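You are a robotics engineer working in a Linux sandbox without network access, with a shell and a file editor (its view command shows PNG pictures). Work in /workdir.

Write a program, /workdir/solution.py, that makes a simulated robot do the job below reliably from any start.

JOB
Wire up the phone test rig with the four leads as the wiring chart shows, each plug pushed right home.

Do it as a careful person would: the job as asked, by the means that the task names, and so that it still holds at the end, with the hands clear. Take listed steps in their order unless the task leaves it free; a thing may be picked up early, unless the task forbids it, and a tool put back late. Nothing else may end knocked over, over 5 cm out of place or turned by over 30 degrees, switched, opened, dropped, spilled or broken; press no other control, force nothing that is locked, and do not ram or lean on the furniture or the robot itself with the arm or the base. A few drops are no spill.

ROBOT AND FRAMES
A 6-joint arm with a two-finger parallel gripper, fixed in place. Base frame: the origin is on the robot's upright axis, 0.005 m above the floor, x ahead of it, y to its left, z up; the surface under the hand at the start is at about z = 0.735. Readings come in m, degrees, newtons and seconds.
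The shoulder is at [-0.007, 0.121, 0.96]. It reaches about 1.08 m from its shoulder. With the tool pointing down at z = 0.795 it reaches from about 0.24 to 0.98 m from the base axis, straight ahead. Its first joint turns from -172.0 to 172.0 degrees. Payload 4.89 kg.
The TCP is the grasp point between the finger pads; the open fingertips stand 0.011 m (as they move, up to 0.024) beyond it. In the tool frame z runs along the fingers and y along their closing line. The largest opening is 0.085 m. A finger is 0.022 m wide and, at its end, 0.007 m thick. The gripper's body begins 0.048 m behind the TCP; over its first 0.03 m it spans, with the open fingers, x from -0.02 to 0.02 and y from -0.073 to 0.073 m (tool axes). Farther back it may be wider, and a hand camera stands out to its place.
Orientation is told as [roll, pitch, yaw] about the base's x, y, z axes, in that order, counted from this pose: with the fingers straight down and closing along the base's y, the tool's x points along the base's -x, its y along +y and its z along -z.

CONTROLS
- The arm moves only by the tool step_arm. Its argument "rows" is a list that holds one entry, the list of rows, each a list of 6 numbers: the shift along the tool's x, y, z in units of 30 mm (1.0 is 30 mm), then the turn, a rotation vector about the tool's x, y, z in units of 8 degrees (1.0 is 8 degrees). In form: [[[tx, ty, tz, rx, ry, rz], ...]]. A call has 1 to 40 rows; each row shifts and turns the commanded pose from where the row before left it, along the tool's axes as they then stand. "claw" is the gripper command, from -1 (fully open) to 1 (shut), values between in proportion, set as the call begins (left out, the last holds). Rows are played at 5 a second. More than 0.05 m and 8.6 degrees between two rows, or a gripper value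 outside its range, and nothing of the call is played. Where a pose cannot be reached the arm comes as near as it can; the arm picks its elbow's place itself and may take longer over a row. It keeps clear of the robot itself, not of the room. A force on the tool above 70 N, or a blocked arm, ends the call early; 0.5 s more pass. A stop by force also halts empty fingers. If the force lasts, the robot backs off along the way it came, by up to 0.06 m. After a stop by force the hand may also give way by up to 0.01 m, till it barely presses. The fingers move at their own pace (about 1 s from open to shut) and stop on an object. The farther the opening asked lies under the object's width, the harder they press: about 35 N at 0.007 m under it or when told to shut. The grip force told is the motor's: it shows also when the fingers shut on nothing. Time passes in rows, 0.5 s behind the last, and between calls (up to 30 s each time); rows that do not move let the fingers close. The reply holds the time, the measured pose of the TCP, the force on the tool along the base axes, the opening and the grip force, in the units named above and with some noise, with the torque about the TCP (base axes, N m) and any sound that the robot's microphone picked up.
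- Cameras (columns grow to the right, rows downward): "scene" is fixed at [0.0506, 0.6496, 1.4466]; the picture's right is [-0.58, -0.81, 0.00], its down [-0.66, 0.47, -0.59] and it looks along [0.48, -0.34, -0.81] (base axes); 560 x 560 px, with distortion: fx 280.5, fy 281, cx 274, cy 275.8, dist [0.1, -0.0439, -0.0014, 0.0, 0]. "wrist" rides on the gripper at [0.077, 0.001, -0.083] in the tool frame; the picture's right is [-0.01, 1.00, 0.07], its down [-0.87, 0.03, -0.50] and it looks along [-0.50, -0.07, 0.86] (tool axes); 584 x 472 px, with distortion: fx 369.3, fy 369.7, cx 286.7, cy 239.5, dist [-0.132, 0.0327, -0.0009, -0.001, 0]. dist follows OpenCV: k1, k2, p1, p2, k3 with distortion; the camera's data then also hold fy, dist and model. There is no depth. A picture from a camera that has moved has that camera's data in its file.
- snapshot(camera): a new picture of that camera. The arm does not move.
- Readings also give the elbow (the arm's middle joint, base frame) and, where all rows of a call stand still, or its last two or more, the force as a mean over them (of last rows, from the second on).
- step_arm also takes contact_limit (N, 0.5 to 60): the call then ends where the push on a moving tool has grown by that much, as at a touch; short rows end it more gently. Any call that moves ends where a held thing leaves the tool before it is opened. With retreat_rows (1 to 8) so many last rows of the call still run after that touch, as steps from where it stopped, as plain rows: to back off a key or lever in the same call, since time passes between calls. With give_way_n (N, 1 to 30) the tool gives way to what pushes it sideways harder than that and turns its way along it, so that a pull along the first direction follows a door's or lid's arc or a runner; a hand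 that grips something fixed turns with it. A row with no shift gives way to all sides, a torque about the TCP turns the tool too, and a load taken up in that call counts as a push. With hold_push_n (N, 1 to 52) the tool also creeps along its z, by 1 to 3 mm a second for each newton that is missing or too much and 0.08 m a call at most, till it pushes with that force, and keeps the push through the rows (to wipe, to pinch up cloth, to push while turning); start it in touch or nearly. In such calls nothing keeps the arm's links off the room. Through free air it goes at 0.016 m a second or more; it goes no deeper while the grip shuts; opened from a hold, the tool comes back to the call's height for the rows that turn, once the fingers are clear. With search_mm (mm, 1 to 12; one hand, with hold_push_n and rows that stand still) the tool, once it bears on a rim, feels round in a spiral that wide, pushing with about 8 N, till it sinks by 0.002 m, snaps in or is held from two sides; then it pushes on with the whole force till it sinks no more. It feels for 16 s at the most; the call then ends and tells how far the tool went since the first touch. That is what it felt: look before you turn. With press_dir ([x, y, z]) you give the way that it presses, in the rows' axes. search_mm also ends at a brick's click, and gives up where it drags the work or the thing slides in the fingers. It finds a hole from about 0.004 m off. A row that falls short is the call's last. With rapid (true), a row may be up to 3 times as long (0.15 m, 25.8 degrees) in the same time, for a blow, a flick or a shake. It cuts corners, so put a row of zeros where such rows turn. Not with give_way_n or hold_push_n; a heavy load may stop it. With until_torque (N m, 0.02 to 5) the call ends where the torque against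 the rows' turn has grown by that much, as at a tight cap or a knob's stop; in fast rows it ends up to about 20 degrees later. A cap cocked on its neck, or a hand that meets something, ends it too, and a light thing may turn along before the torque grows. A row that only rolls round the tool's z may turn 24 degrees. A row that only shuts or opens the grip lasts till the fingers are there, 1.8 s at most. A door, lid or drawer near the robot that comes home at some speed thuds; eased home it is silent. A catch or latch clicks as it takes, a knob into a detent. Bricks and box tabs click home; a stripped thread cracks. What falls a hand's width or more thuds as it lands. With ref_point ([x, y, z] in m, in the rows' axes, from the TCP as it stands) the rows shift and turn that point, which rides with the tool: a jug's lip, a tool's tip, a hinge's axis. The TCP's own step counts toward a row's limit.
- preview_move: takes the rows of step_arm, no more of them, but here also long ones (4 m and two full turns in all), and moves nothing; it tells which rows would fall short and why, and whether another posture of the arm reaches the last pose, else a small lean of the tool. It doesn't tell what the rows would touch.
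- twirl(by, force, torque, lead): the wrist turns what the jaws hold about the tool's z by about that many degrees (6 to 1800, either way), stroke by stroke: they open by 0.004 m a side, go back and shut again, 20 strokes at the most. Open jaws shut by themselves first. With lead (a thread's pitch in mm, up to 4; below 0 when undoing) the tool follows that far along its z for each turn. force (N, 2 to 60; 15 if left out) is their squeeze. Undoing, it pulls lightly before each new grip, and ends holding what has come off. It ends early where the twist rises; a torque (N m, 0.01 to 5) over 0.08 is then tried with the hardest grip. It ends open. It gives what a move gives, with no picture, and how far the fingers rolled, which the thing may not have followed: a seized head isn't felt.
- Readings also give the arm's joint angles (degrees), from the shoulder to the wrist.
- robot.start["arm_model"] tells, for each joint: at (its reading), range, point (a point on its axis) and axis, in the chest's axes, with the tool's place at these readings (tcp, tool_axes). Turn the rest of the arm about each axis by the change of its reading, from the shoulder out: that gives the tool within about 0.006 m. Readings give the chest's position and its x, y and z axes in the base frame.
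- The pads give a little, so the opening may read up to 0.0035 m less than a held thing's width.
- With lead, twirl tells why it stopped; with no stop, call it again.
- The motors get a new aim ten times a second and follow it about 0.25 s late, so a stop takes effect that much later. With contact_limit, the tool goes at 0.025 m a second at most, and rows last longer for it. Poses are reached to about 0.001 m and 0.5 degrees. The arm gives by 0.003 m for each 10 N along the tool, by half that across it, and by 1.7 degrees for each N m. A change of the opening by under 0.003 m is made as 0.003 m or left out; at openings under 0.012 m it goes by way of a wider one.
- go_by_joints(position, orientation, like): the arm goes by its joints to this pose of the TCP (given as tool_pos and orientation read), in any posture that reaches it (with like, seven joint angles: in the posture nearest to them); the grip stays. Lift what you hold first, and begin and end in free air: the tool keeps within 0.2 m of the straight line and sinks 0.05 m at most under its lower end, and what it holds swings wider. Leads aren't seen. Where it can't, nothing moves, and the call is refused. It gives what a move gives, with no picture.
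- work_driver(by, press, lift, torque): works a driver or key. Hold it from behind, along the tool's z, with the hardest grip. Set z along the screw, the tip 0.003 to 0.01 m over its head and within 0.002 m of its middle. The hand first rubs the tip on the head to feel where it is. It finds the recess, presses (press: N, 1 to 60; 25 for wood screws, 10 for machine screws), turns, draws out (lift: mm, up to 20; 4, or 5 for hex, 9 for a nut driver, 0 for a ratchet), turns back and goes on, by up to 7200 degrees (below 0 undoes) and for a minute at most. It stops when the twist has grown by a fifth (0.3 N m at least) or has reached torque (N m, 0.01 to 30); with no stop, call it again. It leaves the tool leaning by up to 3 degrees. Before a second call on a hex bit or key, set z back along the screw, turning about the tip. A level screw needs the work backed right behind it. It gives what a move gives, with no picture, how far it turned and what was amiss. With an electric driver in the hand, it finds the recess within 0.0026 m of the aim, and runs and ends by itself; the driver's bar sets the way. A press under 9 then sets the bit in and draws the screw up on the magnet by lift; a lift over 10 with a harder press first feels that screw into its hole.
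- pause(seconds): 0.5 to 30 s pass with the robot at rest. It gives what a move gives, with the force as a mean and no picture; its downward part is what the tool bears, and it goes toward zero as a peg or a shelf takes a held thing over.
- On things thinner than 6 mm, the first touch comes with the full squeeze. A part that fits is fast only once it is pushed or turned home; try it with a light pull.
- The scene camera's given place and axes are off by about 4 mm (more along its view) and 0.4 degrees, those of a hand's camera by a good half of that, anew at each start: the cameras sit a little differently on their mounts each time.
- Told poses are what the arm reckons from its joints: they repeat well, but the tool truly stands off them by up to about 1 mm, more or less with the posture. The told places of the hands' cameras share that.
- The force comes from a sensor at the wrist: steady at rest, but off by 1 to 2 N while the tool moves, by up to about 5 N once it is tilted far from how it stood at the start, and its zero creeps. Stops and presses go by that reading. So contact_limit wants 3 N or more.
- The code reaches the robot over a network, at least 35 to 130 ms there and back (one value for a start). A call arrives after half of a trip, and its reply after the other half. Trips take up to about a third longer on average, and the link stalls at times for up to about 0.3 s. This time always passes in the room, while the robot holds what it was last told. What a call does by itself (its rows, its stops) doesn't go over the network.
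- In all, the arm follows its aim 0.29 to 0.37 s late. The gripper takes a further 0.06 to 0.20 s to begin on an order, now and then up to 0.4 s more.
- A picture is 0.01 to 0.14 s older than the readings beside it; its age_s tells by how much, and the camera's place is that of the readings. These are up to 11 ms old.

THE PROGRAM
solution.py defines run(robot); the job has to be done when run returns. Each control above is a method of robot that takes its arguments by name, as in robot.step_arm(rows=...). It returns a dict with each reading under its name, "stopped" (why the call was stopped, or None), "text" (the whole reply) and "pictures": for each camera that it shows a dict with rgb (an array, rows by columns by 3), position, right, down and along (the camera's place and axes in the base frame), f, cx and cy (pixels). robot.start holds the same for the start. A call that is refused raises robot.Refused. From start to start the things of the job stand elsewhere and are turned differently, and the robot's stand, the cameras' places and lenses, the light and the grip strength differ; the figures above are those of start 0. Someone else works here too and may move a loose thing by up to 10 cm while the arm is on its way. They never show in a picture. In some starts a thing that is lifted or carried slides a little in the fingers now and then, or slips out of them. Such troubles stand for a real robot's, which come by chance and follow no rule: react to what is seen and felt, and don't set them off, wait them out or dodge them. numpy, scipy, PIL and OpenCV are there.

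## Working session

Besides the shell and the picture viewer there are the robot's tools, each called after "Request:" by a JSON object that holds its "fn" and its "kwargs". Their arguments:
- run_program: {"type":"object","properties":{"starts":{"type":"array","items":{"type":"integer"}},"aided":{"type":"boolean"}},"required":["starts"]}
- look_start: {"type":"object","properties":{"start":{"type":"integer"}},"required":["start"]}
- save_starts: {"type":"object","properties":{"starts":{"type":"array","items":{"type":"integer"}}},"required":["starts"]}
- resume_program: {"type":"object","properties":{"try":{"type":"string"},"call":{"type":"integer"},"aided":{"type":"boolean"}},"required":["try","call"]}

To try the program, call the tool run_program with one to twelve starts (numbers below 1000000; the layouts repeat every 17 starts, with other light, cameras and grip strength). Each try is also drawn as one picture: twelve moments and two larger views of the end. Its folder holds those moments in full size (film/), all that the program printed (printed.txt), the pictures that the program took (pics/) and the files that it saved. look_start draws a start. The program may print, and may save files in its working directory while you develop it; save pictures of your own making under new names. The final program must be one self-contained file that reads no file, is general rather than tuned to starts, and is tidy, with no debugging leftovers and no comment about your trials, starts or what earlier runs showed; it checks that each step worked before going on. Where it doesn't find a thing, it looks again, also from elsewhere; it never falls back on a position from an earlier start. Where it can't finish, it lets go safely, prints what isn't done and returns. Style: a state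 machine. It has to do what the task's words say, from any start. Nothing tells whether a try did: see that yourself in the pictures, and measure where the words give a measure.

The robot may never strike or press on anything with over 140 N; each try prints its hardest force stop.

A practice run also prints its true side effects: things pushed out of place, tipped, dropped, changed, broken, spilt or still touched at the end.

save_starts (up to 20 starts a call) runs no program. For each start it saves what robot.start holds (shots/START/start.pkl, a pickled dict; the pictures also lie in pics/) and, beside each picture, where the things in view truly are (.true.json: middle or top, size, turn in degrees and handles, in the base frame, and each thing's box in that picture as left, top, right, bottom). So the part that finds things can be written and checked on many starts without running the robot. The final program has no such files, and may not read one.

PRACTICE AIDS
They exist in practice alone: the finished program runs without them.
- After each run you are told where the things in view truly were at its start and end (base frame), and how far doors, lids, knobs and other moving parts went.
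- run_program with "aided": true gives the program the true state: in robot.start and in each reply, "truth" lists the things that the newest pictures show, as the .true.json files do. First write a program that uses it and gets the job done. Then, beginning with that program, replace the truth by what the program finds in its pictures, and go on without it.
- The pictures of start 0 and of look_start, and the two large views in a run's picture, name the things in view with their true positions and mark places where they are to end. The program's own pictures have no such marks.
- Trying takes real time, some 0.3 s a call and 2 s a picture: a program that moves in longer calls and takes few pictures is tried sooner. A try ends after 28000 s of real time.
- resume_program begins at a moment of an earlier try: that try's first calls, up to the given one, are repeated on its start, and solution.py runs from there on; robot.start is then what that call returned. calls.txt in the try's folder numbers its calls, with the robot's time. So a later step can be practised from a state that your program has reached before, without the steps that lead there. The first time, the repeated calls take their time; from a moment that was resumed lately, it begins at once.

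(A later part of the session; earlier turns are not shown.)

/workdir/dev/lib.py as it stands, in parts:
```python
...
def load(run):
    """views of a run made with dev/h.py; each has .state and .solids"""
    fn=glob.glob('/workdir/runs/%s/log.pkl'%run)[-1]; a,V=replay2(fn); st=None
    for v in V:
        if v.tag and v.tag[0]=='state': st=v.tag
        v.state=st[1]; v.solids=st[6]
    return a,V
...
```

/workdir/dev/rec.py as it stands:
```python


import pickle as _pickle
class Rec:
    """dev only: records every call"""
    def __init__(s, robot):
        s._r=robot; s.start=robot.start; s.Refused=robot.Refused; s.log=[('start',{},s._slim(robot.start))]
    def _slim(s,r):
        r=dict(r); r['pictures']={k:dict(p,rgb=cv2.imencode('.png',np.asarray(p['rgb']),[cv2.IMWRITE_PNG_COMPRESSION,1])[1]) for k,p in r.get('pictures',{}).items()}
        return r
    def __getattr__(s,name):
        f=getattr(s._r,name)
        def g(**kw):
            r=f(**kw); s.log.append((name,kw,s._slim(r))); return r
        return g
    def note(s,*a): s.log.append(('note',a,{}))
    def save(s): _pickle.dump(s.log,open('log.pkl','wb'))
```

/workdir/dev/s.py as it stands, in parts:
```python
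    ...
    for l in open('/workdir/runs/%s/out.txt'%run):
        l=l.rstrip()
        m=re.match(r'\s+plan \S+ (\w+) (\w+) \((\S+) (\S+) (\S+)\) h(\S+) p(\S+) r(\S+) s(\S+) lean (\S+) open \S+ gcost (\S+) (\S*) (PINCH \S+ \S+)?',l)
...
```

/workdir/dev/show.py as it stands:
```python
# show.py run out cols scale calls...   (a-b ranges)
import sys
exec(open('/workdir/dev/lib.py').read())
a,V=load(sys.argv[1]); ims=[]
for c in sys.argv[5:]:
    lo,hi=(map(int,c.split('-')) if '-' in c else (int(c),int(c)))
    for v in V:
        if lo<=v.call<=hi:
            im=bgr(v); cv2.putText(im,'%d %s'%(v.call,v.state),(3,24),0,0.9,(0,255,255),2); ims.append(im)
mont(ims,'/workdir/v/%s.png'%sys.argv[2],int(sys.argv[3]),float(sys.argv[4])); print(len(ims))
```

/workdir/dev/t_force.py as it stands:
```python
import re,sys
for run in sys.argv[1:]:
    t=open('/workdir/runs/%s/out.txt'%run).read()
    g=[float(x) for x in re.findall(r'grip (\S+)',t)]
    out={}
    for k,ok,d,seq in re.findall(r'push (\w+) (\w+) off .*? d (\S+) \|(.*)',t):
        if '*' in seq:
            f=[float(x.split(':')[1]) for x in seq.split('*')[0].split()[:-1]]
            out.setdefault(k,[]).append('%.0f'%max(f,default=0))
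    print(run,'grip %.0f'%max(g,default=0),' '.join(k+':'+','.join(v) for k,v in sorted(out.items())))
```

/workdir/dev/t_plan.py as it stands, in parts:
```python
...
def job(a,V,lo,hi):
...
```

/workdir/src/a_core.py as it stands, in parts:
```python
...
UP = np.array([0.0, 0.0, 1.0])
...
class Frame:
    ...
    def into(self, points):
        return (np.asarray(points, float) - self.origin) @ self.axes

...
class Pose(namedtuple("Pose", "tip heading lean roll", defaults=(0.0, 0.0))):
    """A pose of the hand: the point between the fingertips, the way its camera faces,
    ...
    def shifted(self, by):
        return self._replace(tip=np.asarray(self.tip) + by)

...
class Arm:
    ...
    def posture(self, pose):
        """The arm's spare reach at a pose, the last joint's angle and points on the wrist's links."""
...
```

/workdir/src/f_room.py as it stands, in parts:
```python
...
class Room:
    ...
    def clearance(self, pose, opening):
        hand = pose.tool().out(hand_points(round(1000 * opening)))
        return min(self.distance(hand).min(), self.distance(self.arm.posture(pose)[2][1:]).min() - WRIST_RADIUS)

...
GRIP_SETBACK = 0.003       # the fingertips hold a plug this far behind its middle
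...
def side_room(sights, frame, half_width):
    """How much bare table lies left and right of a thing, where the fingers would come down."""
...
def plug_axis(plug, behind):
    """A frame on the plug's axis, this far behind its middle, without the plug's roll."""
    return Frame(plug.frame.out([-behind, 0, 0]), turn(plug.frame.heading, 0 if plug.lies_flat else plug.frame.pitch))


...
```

```bash
cd /workdir && python3 dev/s.py 024_start25 024_start206 024_start31 024_start204 024_start205 024_start208 024_start202| cut -c1-420; python3 dev/t_force.py $(cd runs; ls -d 024*)
```

```text
== 024_start25

41  held(-3,-1,12) F8.5 cT T14.1
96  held(-3,-1,12) F8.1 cT T13.7
158  held(-2,-1,11) F1.0 cT T5.7
211 wh-w(204,-106,5)h139 P0.033 0
228 wh-w(262,-79,5)h110 P0.033 0
245 wh-w(262,-79,5)h110 P0.033 0 held(-4,-2,14) F2.6 cT T8.8
301 wh-w(262,-79,5)h110 P0.033 0 felt4.2 [309:TAKE_PLUG>SURVEY]
317 or-w(-121,10,5)h84 P0.033 0
336 or-w(-121,10,5)h84 P0.033 0 felt3.9 held(-3,2,13) F4.8 cT T10.2
388 bl-b(-100,-107,6)h148 g1.7 P0.038 0 held(-3,-2,12) F4.1 cT T10.1
442 or-s(-59,-105,4)h134 g2.5 P0.083 0
461 or-s(-139,-92,4)h105 g2.3 P0.078 0
480 or-s(-81,-96,4)h116 g1.7 P0.058 0
499 or-w(-128,-109,5)h69 P0.000 0
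516 or-w(-60,-92,5)h91 P0.033 0 STOPPED shift_plug stopped in row 2: the held thing left the tool; the commanded pose is n RECOVER
535 or-w(-60,-92,5)h91 P0.033 0 held(-4,-1,15) F2.9 cT T7.1
585 or-w(89,-141,5)h-173 P0.038 0
602 or-w(103,-107,11)h167 p7 r-39 g1.6 P0.053 0
627 or-w(103,-107,11)h167 p7 r-39 g1.6 P0.053 0 PUT_DOWN UNPLUG held(-2,-3,14) F1.3 cT T6.1
717 or-w(39,-129,8)h111 r91 s0.69 g1.6 P0.053 0
734 or-w(49,-145,5)h138 P0.038 0 STOPPED shift_plug stopped in row 11: the force on the tool changed by as much as was aske RECOVER PUT_DOWN UNPLUG held(-3,-3,16) F2.5 cT T6.5
818 or-w(72,-87,5)h114 P0.038 0 PUT_DOWN
839 or-w(429,-133,13)h20 p-6 s0.73 P0.048 0
856 or-w(429,-133,13)h20 p-6 s0.73 P0.048 0 PUT_DOWN STOPPED put_down stopped in row 4: the held thing left the tool; the commanded pose is now RECOVER UNPLUG held(-3,-4,18) F1.6 cT T5.4 Not done: the orange lead isn't home in HUB FAST.
seats -0.6 -0.6 -0.3 0.3 0.8 0.7 0.1 0.3 -0.0 -0.6
== 024_start206

43  held(-3,-1,13) F4.2 cT T10.2
94  held(-3,-2,13) F3.5 cT T9.4
153  felt2.5 held(-2,1,15) F8.0 cT T14.4
208  held(-3,-2,14) F7.2 cT T13.8
270  held(-3,-2,14) F4.2 cT T8.3
328 wh-s(421,-45,5)h47 g3.5 P0.118 0
345 wh-s(421,-45,5)h47 g3.5 P0.118 0 held(-3,-1,9 a0.65) F3.0[-0.2  1.4] cT T6.4[-0.6  1.3]
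398 or-w(26,179,5)h114 l-10 P0.000 0
423 or-w(26,179,5)h114 l-10 P0.000 0 felt3.7 [433:TAKE_PLUG>SURVEY] [447:INSPECT>SURVEY]
461 or-s(-53,88,5)h68 r-110 s0.69 l30 g2.8 P0.068 0 [466:TAKE_PLUG>SURVEY]
480 or-s(-47,-69,5)h101 s0.53 l-10 g16.4 P0.000 180 felt3.8
506 or-s(-84,141,4)h64 l-10 P0.000 0
531 or-s(-84,141,4)h64 l-10 P0.000 0 held(-5,-2,21) F3.4 cT T7.9[ 0.  -1.2] [590:CHOOSE>SURVEY] UNPLUG held(-2,-3,18) F2.5 cT T6.4 [660:CHOOSE>SURVEY] UNPLUG held(-2,-2,17) F1.8 cT T5.8
724 or-w(228,-128,5)h3 g1.7 P0.058 0 PUT_DOWN
753 or-w(228,-128,5)h3 g1.7 P0.058 0 PUT_DOWN UNPLUG held(-3,-3,18) F1.9 cT T6.2 Not done: the orange lead isn't home in HUB FAST.
seats -0.0 0.2 0.3 -0.3 0.1 0.4 0.2 0.7 -0.3 -0.4
== 024_start31

48  held(-4,2,26) T6.4
87  held(-3,-2,14) T9.1
135  held(-3,-2,13) T9.7
176  held(-3,-2,12) T9.8
219  held(-3,-1,13) T6.3
264 wh-w(201,-73,4)h124 P0.033 0
281 wh-w(251,-76,5)h120 P0.033 0 UNPLUG held(-2,-3,16) T5.8
340 wh-w(201,-79,5)h125 P0.043 0
357 wh-w(251,-77,5)h118 P0.048 0 UNPLUG held(-2,-3,16) T5.7
416 wh-w(60,-166,7)h-171 g3.8 P0.048 0 held(-4,-2,14) T8.6
458 wh-w(60,-166,7)h-171 g3.8 P0.048 0 held(-3,-1,12) T14.2
506 wh-w(60,-166,7)h-171 g3.8 P0.048 0 held(-3,-2,12) T13.5
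seats 0.3 0.7 -0.4 0.3 0.4 0.3 0.2 0.7 -0.1 -0.4
== 024_start204

43  held(-3,-3,12) T8.6
88  held(-3,-1,15) T6.5
135  held(-6,-2,7) T18.9[-0.3 -3. ]
187  held(-3,-1,13) T19.0[-0.2 -3.1]
241  held(-3,-3,13) T9.0
282  held(-4,-2,16 a0.67) T6.7
323 bl-b(-192,-6,6)h128 s0.68 g2.2 P0.073 0
348 bl-b(-117,-91,6)h78 s0.63 g2.2 P0.073 0
373 bl-b(-115,-93,6)h78 s0.59 g2.6 P0.088 0
398 bl-b(-102,-85,6)h65 s0.60 g2.3 P0.078 0
417 bl-b(-102,-85,6)h65 s0.60 g2.3 P0.078 0 held(-3,-3,15) T10.2
458 bl-b(-102,-85,6)h65 s0.60 g2.3 P0.078 0 held(-3,-3,13) T10.9
seats 0.3 0.5 0.6 0.5 0.4 0.1 -0.9 -0.9
== 024_start205

43  held(-4,-1,15) F2.5 cT T7.0
92  held(-3,-2,14) F4.5 cT T9.3
151  held(-4,-3,6) F0.0 cF held(-4,-3,5) F0.4 cF held(-4,-3,6) F-0.3[-0.3 -1.7] cF held(-4,-3,5) F0.6[-0.2  2. ] cT T9.7[-0.3  2.2]
263 wh-s(524,-84,5)h27 g2.8 P0.093 0
280 wh-s(524,-84,5)h27 g2.8 P0.093 0 held(-4,-2,9) F0.1 cF held(-3,-2,9) F-0.1 cF held(-4,-1,8 a0.69) F0.8[-0.3 -1.3] cF held(-4,-2,8) F2.4[-0.1  2.3] cT T6.5[-0.3  2.3]
385 wh-s(524,-84,5)h27 g2.8 P0.093 0 held(-3,-2,12) F6.0 cT T9.2
435 wh-s(524,-84,5)h27 g2.8 P0.093 0 held(-3,-2,12) F5.6 cT T9.9
487 gr-j(544,-7,5)h69 P0.038 0
508 gr-j(544,-7,5)h69 P0.038 0 held(-3,-2,15) F10.6 cT T15.3
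563 gr-j(544,-7,5)h69 P0.038 0 held(-3,-1,14) F9.6 cT T14.7
seats -0.1 0.9 0.4 0.2 0.8 0.7 -0.7 -1.1
== 024_start208

43  held(-3,-1,12) T6.3
87  held(-4,-2,16) T8.7
137  held(-5,-2,11) T15.3
181  held(-3,-2,13) T13.7
231  held(-3,-2,12) T10.0
272  held(-3,-2,13) F5.8 cT T10.0
326 wh-s(611,157,5)h72 P0.033 0 felt6.2 [334:TAKE_PLUG>SURVEY]
342 wh-s(611,158,4)h71 P0.033 0
367 wh-w(521,-70,5)h41 s0.74 P0.033 0
384 wh-w(521,-70,5)h41 s0.74 P0.033 0 held(-2,-2,7) T7.9
424 wh-s(452,-130,4)h39 s0.70 P0.033 0 held(-3,-1,12 a0.65) T6.2
seats -0.1 0.4 0.6 0.2 0.3 0.3 -0.2 -0.6
== 024_start202

43  held(-3,-3,14) T7.3
84  held(-3,-2,9 a0.68) F0.6[-0.1  1.7] cF held(-4,-1,8 a0.68) T6.8[-0.4  1.5]
148  held(-3,-2,12) F4.5 cT T9.7
200  held(-3,-3,13) F3.9[-0.7  1.1] cT T9.4
257 or-w(-77,160,5)h132 l-10 P0.000 0
280 or-w(-77,160,5)h132 l-10 P0.000 0 held(-4,-1,14) T6.5
320 or-w(116,-200,5)h94 g3.4 P0.113 0 held(-3,-2,14) F7.1 cT T9.5
374 gr-j(493,152,5)h58 l10 g2.3 P0.038 180
391 gr-j(493,152,5)h58 l10 g2.3 P0.038 180 held(-3,-2,12) F9.0 cT T14.5
447 gr-j(495,-94,5)h63 P0.043 0 held(-3,-2,13) F10.1 cT T13.4 CHECK_SEAT F8.2 CHECK_SEAT CHECK_SEAT
seats -0.3 0.4 0.1 -0.1 2.1 2.0 0.7 -0.3 0.5 0.1 0.0 0.6 1.1 0.9 -0.3 0.5 -0.1 0.1 0.6 0.6 -0.7 -0.2
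024_start200 grip 93 barrel:16,10 jack:11,18 slim:17,10 wide:11,10
024_start201 grip 96 barrel:12,8 jack:15,9 slim:7,9 wide:10,14
024_start202 grip 98 barrel:22,24 jack:30,23 slim:13,16 wide:16,24
024_start203 grip 69 barrel:28,22 jack:32,33 slim:20,38 wide:17,27
024_start204 grip 39 barrel:14,14 jack:15,15 slim:12,11 wide:11,13
024_start205 grip 42 barrel:22,23 jack:22,21 slim:23,23 wide:23,37
024_start206 grip 75 barrel:27,26 jack:28,29 slim:18,30,40,33,30 wide:39
024_start207 grip 27 barrel:9,8 jack:6,9 slim:7,8 wide:9,6
024_start208 grip 25 barrel:16,18 jack:13,15 slim:9,16 wide:17,12
024_start25 grip 51 barrel:24,26 jack:23,32 slim:20,27,18,30,18 wide:24
024_start29 grip 72 barrel:38,24 jack:25,29 slim:31,16 wide:37,31
024_start31 grip 64 barrel:6,5 jack:7,4 slim:5,8,8,8 wide:5,6
```

```bash
cd /workdir && sed -i "s/l=l.rstrip()/l=l.rstrip('\\\\n')/" dev/s.py && python3 dev/s.py 024_start25 024_start206 | cut -c1-300 | sed -n '7,26p;33,50p'; python3 dev/show.py 024_start25 a 6 0.45 313-319 332 438-444 457 476 495 512 531 581-587 598 623-629
```

```text
228 wh-w(262,-79,5)h110 P0.033 0
245 wh-w(75,-161,5)h-177  held(-4,-2,14) F2.6 cT T8.8
301 bl-b(-165,110,6)h99 s0.69 H felt4.2 [309:TAKE_PLUG>SURVEY]
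317 or-w(-121,10,5)h84 P0.033 0
336 bl-b(-142,117,5)h82 s0.74 g5.0  felt3.9 held(-3,2,13) F4.8 cT T10.2
388 bl-b(-99,-108,6)h148 s0.74  held(-3,-2,12) F4.1 cT T10.1
442 or-s(-59,-105,4)h134 g2.5 P0.083 0
461 or-s(-139,-92,4)h105 g2.3 P0.078 0
480 or-s(-81,-96,4)h116 g1.7 P0.058 0
499 or-w(-128,-109,5)h69 P0.000 0
516 or-w(-60,-92,5)h91 P0.033 0 STOPPED shift_plug stopped in row 2: the held thing left the tool; the commanded pose is n RECOVER
535 or-s(-125,-126,4)h145  held(-4,-1,15) F2.9 cT T7.1
585 or-w(89,-141,5)h-173 P0.038 0
602 or-w(103,-107,11)h167 p7 r-39 g1.6 P0.053 0
627 or-w(-64,-168,8)h-167 r92 l12  PUT_DOWN UNPLUG held(-2,-3,14) F1.3 cT T6.1
717 or-w(39,-129,8)h111 r91 s0.69 g1.6 P0.053 0
734 or-w(49,-145,5)h138 P0.038 0 STOPPED shift_plug stopped in row 11: the force on the tool changed by as much as was aske RECOVER PUT_DOWN UNPLUG held(-3,-3,16) F2.5 cT T6.5
818 or-w(319,-231,9)h13 r92 l13  PUT_DOWN
839 or-w(429,-133,13)h20 p-6 s0.73 P0.048 0
856 or-w(443,-125,7)h15  PUT_DOWN STOPPED put_down stopped in row 4: the held thing left the tool; the commanded pose is now RECOVER UNPLUG held(-3,-4,18) F1.6 cT T5.4 Not done: the orange lead isn't home in HUB FAST.
208 gr-j(430,-131,5)h-3  held(-3,-2,14) F7.2 cT T13.8
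270 wh-w(568,49,5)h130 H held(-3,-2,14) F4.2 cT T8.3
328 wh-s(421,-45,5)h47 g3.5 P0.118 0
345 wh-s(299,-65,4)h67  held(-3,-1,9 a0.65) F3.0[-0.2  1.4] cT T6.4[-0.6  1.3]
398 or-w(26,179,5)h114 l-10 P0.000 0
423 or-s(-52,-73,6)h95 s0.54 g15.0 H felt3.7 [433:TAKE_PLUG>SURVEY] [447:INSPECT>SURVEY]
461 or-s(25,133,5)h-145 s0.67 l18 H [466:TAKE_PLUG>SURVEY]
480 or-s(-47,-69,5)h101 s0.53 l-10 g16.4 P0.000 180 felt3.8
506 or-s(-84,141,4)h64 l-10 P0.000 0
531 or-s(-93,-93,5)h67 H held(-5,-2,21) F3.4 cT T7.9[ 0.  -1.2] [590:CHOOSE>SURVEY] UNPLUG held(-2,-3,18) F2.5 cT T6.4 [660:CHOOSE>SURVEY] UNPLUG held(-2,-2,17) F1.8 cT T5.8
724 or-w(226,-129,10)h3 r68 s0.68  PUT_DOWN
753 or-w(441,-164,11)h-88 r72 l13  PUT_DOWN UNPLUG held(-3,-3,18) F1.9 cT T6.2 Not done: the orange lead isn't home in HUB FAST.
seats -0.0 0.2 0.3 -0.3 0.1 0.4 0.2 0.7 -0.3 -0.4
20
```

View /workdir/v/a.png

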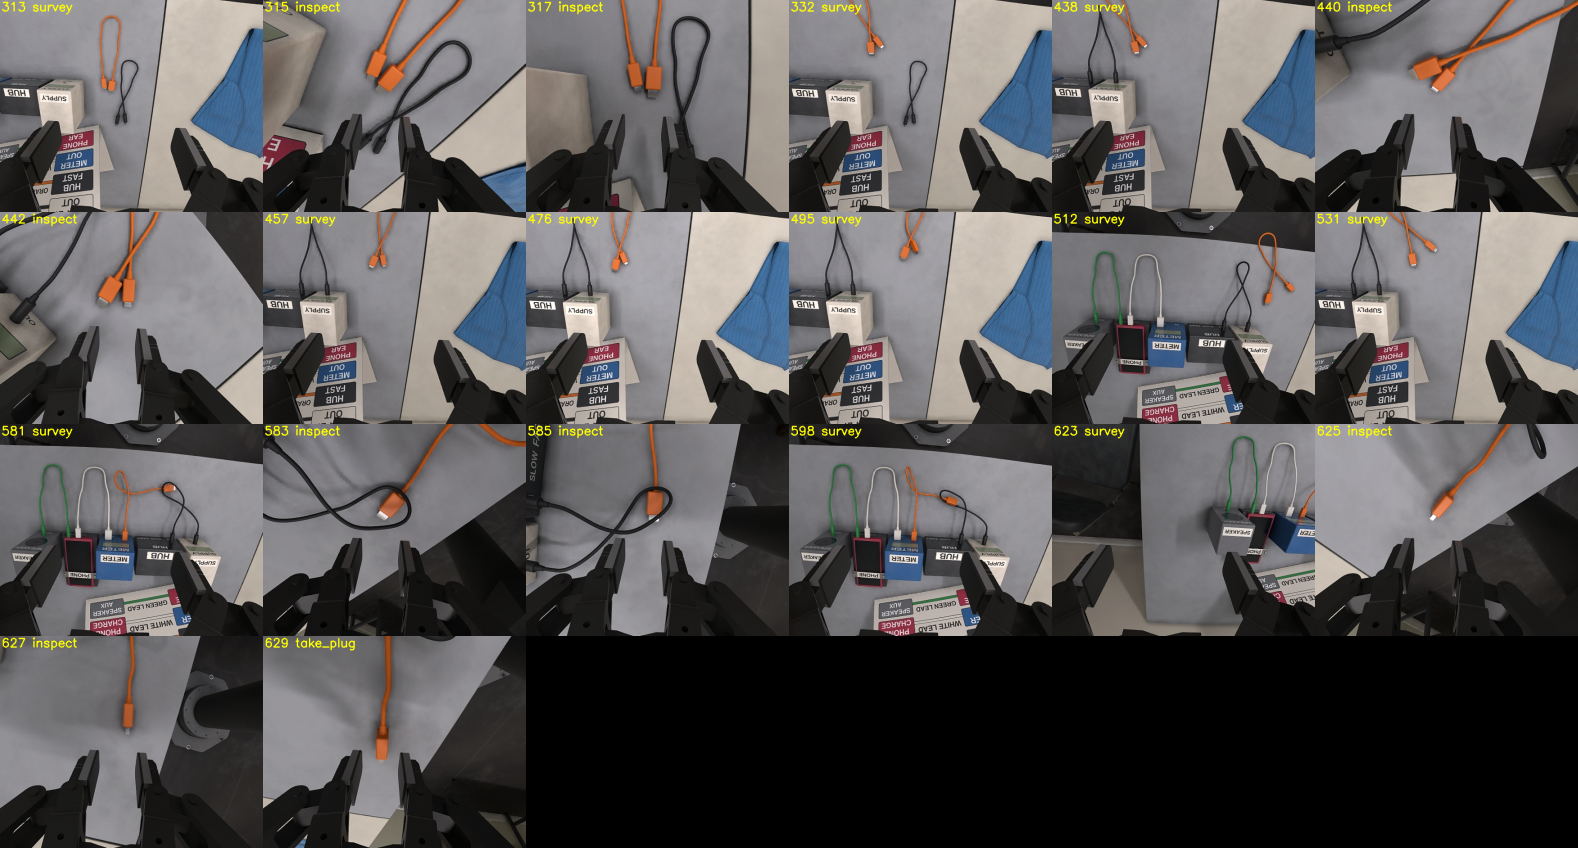

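```bash
cd /workdir
cat > /tmp/p5.py <<'E'
import sys,time
sys.argv=['x']; __name__='x'
exec(open('/workdir/dev/t_plan.py').read())
for run,lo,hi,li in (('024_start25',224,228,2),('024_start31',277,281,2),('024_start31',207,219,2)):
    a,V=load(run); j=job(a,V,lo,hi); l=j.leads[li]
    for p in l.loose:
      f=plug_axis(p,GRIP_SETBACK); print(p.kind.name,side_room(j.sights,f,p.kind.width/2),a.world.into(a.shoulder))
      for lean in (5,11,14,22):
        q=Pose(f.origin*[1,1,0]+0.004*UP,f.heading,lean); print('  ',lean,np.round(a.posture(q)[:2],3),np.round(a.posture(q.shifted(.03*UP))[:2],3),round(j.room.clearance(q,0.025),4))
E
python3 /tmp/p5.py
```

```text
white wide (0.262 -0.079 0.005) h110 p1 s0.83 ['14.9 g15.0 l14 ', '10.0 g1.0 l0 P0.033,0']
times 0.2 0.5
wide [0.021 0.003] [ 0.1399 -0.5501  0.2192]
   5 [  0.179 -53.209] [  0.184 -53.209] 0.0167
   11 [  0.155 -55.799] [  0.16  -55.799] 0.0225
   14 [  0.144 -57.077] [  0.148 -57.077] 0.0249
   22 [  0.116 -60.452] [  0.119 -60.452] 0.0298
white wide (0.251 -0.076 0.005) h120 p-1 s0.87 ['14.8 g15.0 l14 ', '10.0 g1.0 l0 P0.033,0']
times 0.1 0.6
wide [0.021 0.003] [ 0.1354 -0.5328  0.2292]
   5 [  0.165 -63.644] [  0.169 -63.644] 0.018
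   11 [  0.145 -66.75 ] [  0.149 -66.75 ] 0.0183
   14 [  0.135 -68.317] [  0.139 -68.317] 0.0171
   22 [  0.112 -72.595] [  0.115 -72.595] 0.021
white slim (0.594 0.161 0.005) h157 p-0 s0.86 ['7.7 g0.0 l14 H']
white wide (0.561 0.163 0.006) h129 p-0 s0.82 ['17.6 g15.0 l14 ', '10.1 g1.1 l0 P0.038,0']
green jack (0.531 0.167 0.005) h82 p-1 s0.91 ['23.8 g16.3 l14 H', '13.1 g1.1 l0 P0.038,0']
green jack (0.488 0.170 0.005) h58 p-0 s0.88 ['14.4 g2.4 l0 P0.038,180']
times 0.5 3.1
slim [0.016 0.021] [ 0.1354 -0.5328  0.2292]
   5 [   0.084 -111.665] [   0.081 -111.665] 0.081
   11 [   0.077 -113.742] [   0.075 -113.742] 0.0832
   14 [   0.073 -114.861] [   0.071 -114.861] 0.0826
   22 [   0.063 -118.15 ] [   0.06 -118.15] 0.0982
wide [0.021 0.003] [ 0.1354 -0.5328  0.2292]
   5 [  0.114 -81.441] [  0.112 -81.441] 0.0507
   11 [  0.123 -83.333] [  0.121 -83.333] 0.0567
   14 [  0.127 -84.273] [  0.125 -84.273] 0.0597
   22 [  0.136 -86.802] [  0.134 -86.802] 0.0589
```

```bash
cd /workdir && wc -l src/*.py && cat build.sh && ls dev runs 2>/dev/null | head -100
```

```text
  398 src/a_core.py
  125 src/b_rig.py
  105 src/c_sockets.py
  114 src/d_chart.py
  334 src/e_leads.py
  205 src/f_room.py
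  135 src/g_hold.py
  539 src/h_job.py
 1955 total
#!/bin/bash
# build.sh            -> final program;   build.sh dev/x.py ... -> program with dev harness appended
cd /workdir; if [ $# -eq 0 ]; then cat src/*.py > solution.py; else cat src/*.py dev/rec.py "$@" > solution.py; fi
python3 -m py_compile solution.py && wc -l solution.py
dev:
base.py
ed.py
exp.py
h.py
lib.py
mk_resume.py
mont.py
o.sh
rec.py
s.py
show.py
t0.py
t_ba.py
t_ch.py
t_ch2.py
t_det.py
t_end.py
t_force.py
t_hand.py
t_held.py
t_mos.py
t_over.py
t_plan.py
t_push.py
t_rig.py
t_seat.py
t_so2.py
t_sock.py
t_sv.py
t_take.py
vis.py
x1.py
x2.py
x3.py
x4.py
x5.py
x6.py
xlib.py
xr.py

runs:
002_start0
003_start0
005_start0
005_start1
005_start2
005_start3
005_start4
005_start5
005_start6
005_start7
005_start8
006_start10
006_start11
006_start12
006_start13
006_start14
006_start15
006_start16
006_start9
007_start6
008_start3
009_start14
009_start3
009_start6
009_start7
010_start14
010_start3
010_start6
011_start3
012_start10
012_start9
013_start7
014_start0
014_start1
014_start2
015_start0
016_start0
016_start11
016_start13
016_start2
016_start3
016_start4
016_start5
016_start6
018_start13
019_start13
020_start13
021_start13
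022_start13
023_start18
023_start22
023_start24
023_start25
023_start26
023_start27
023_start28
023_start29
023_start30
```

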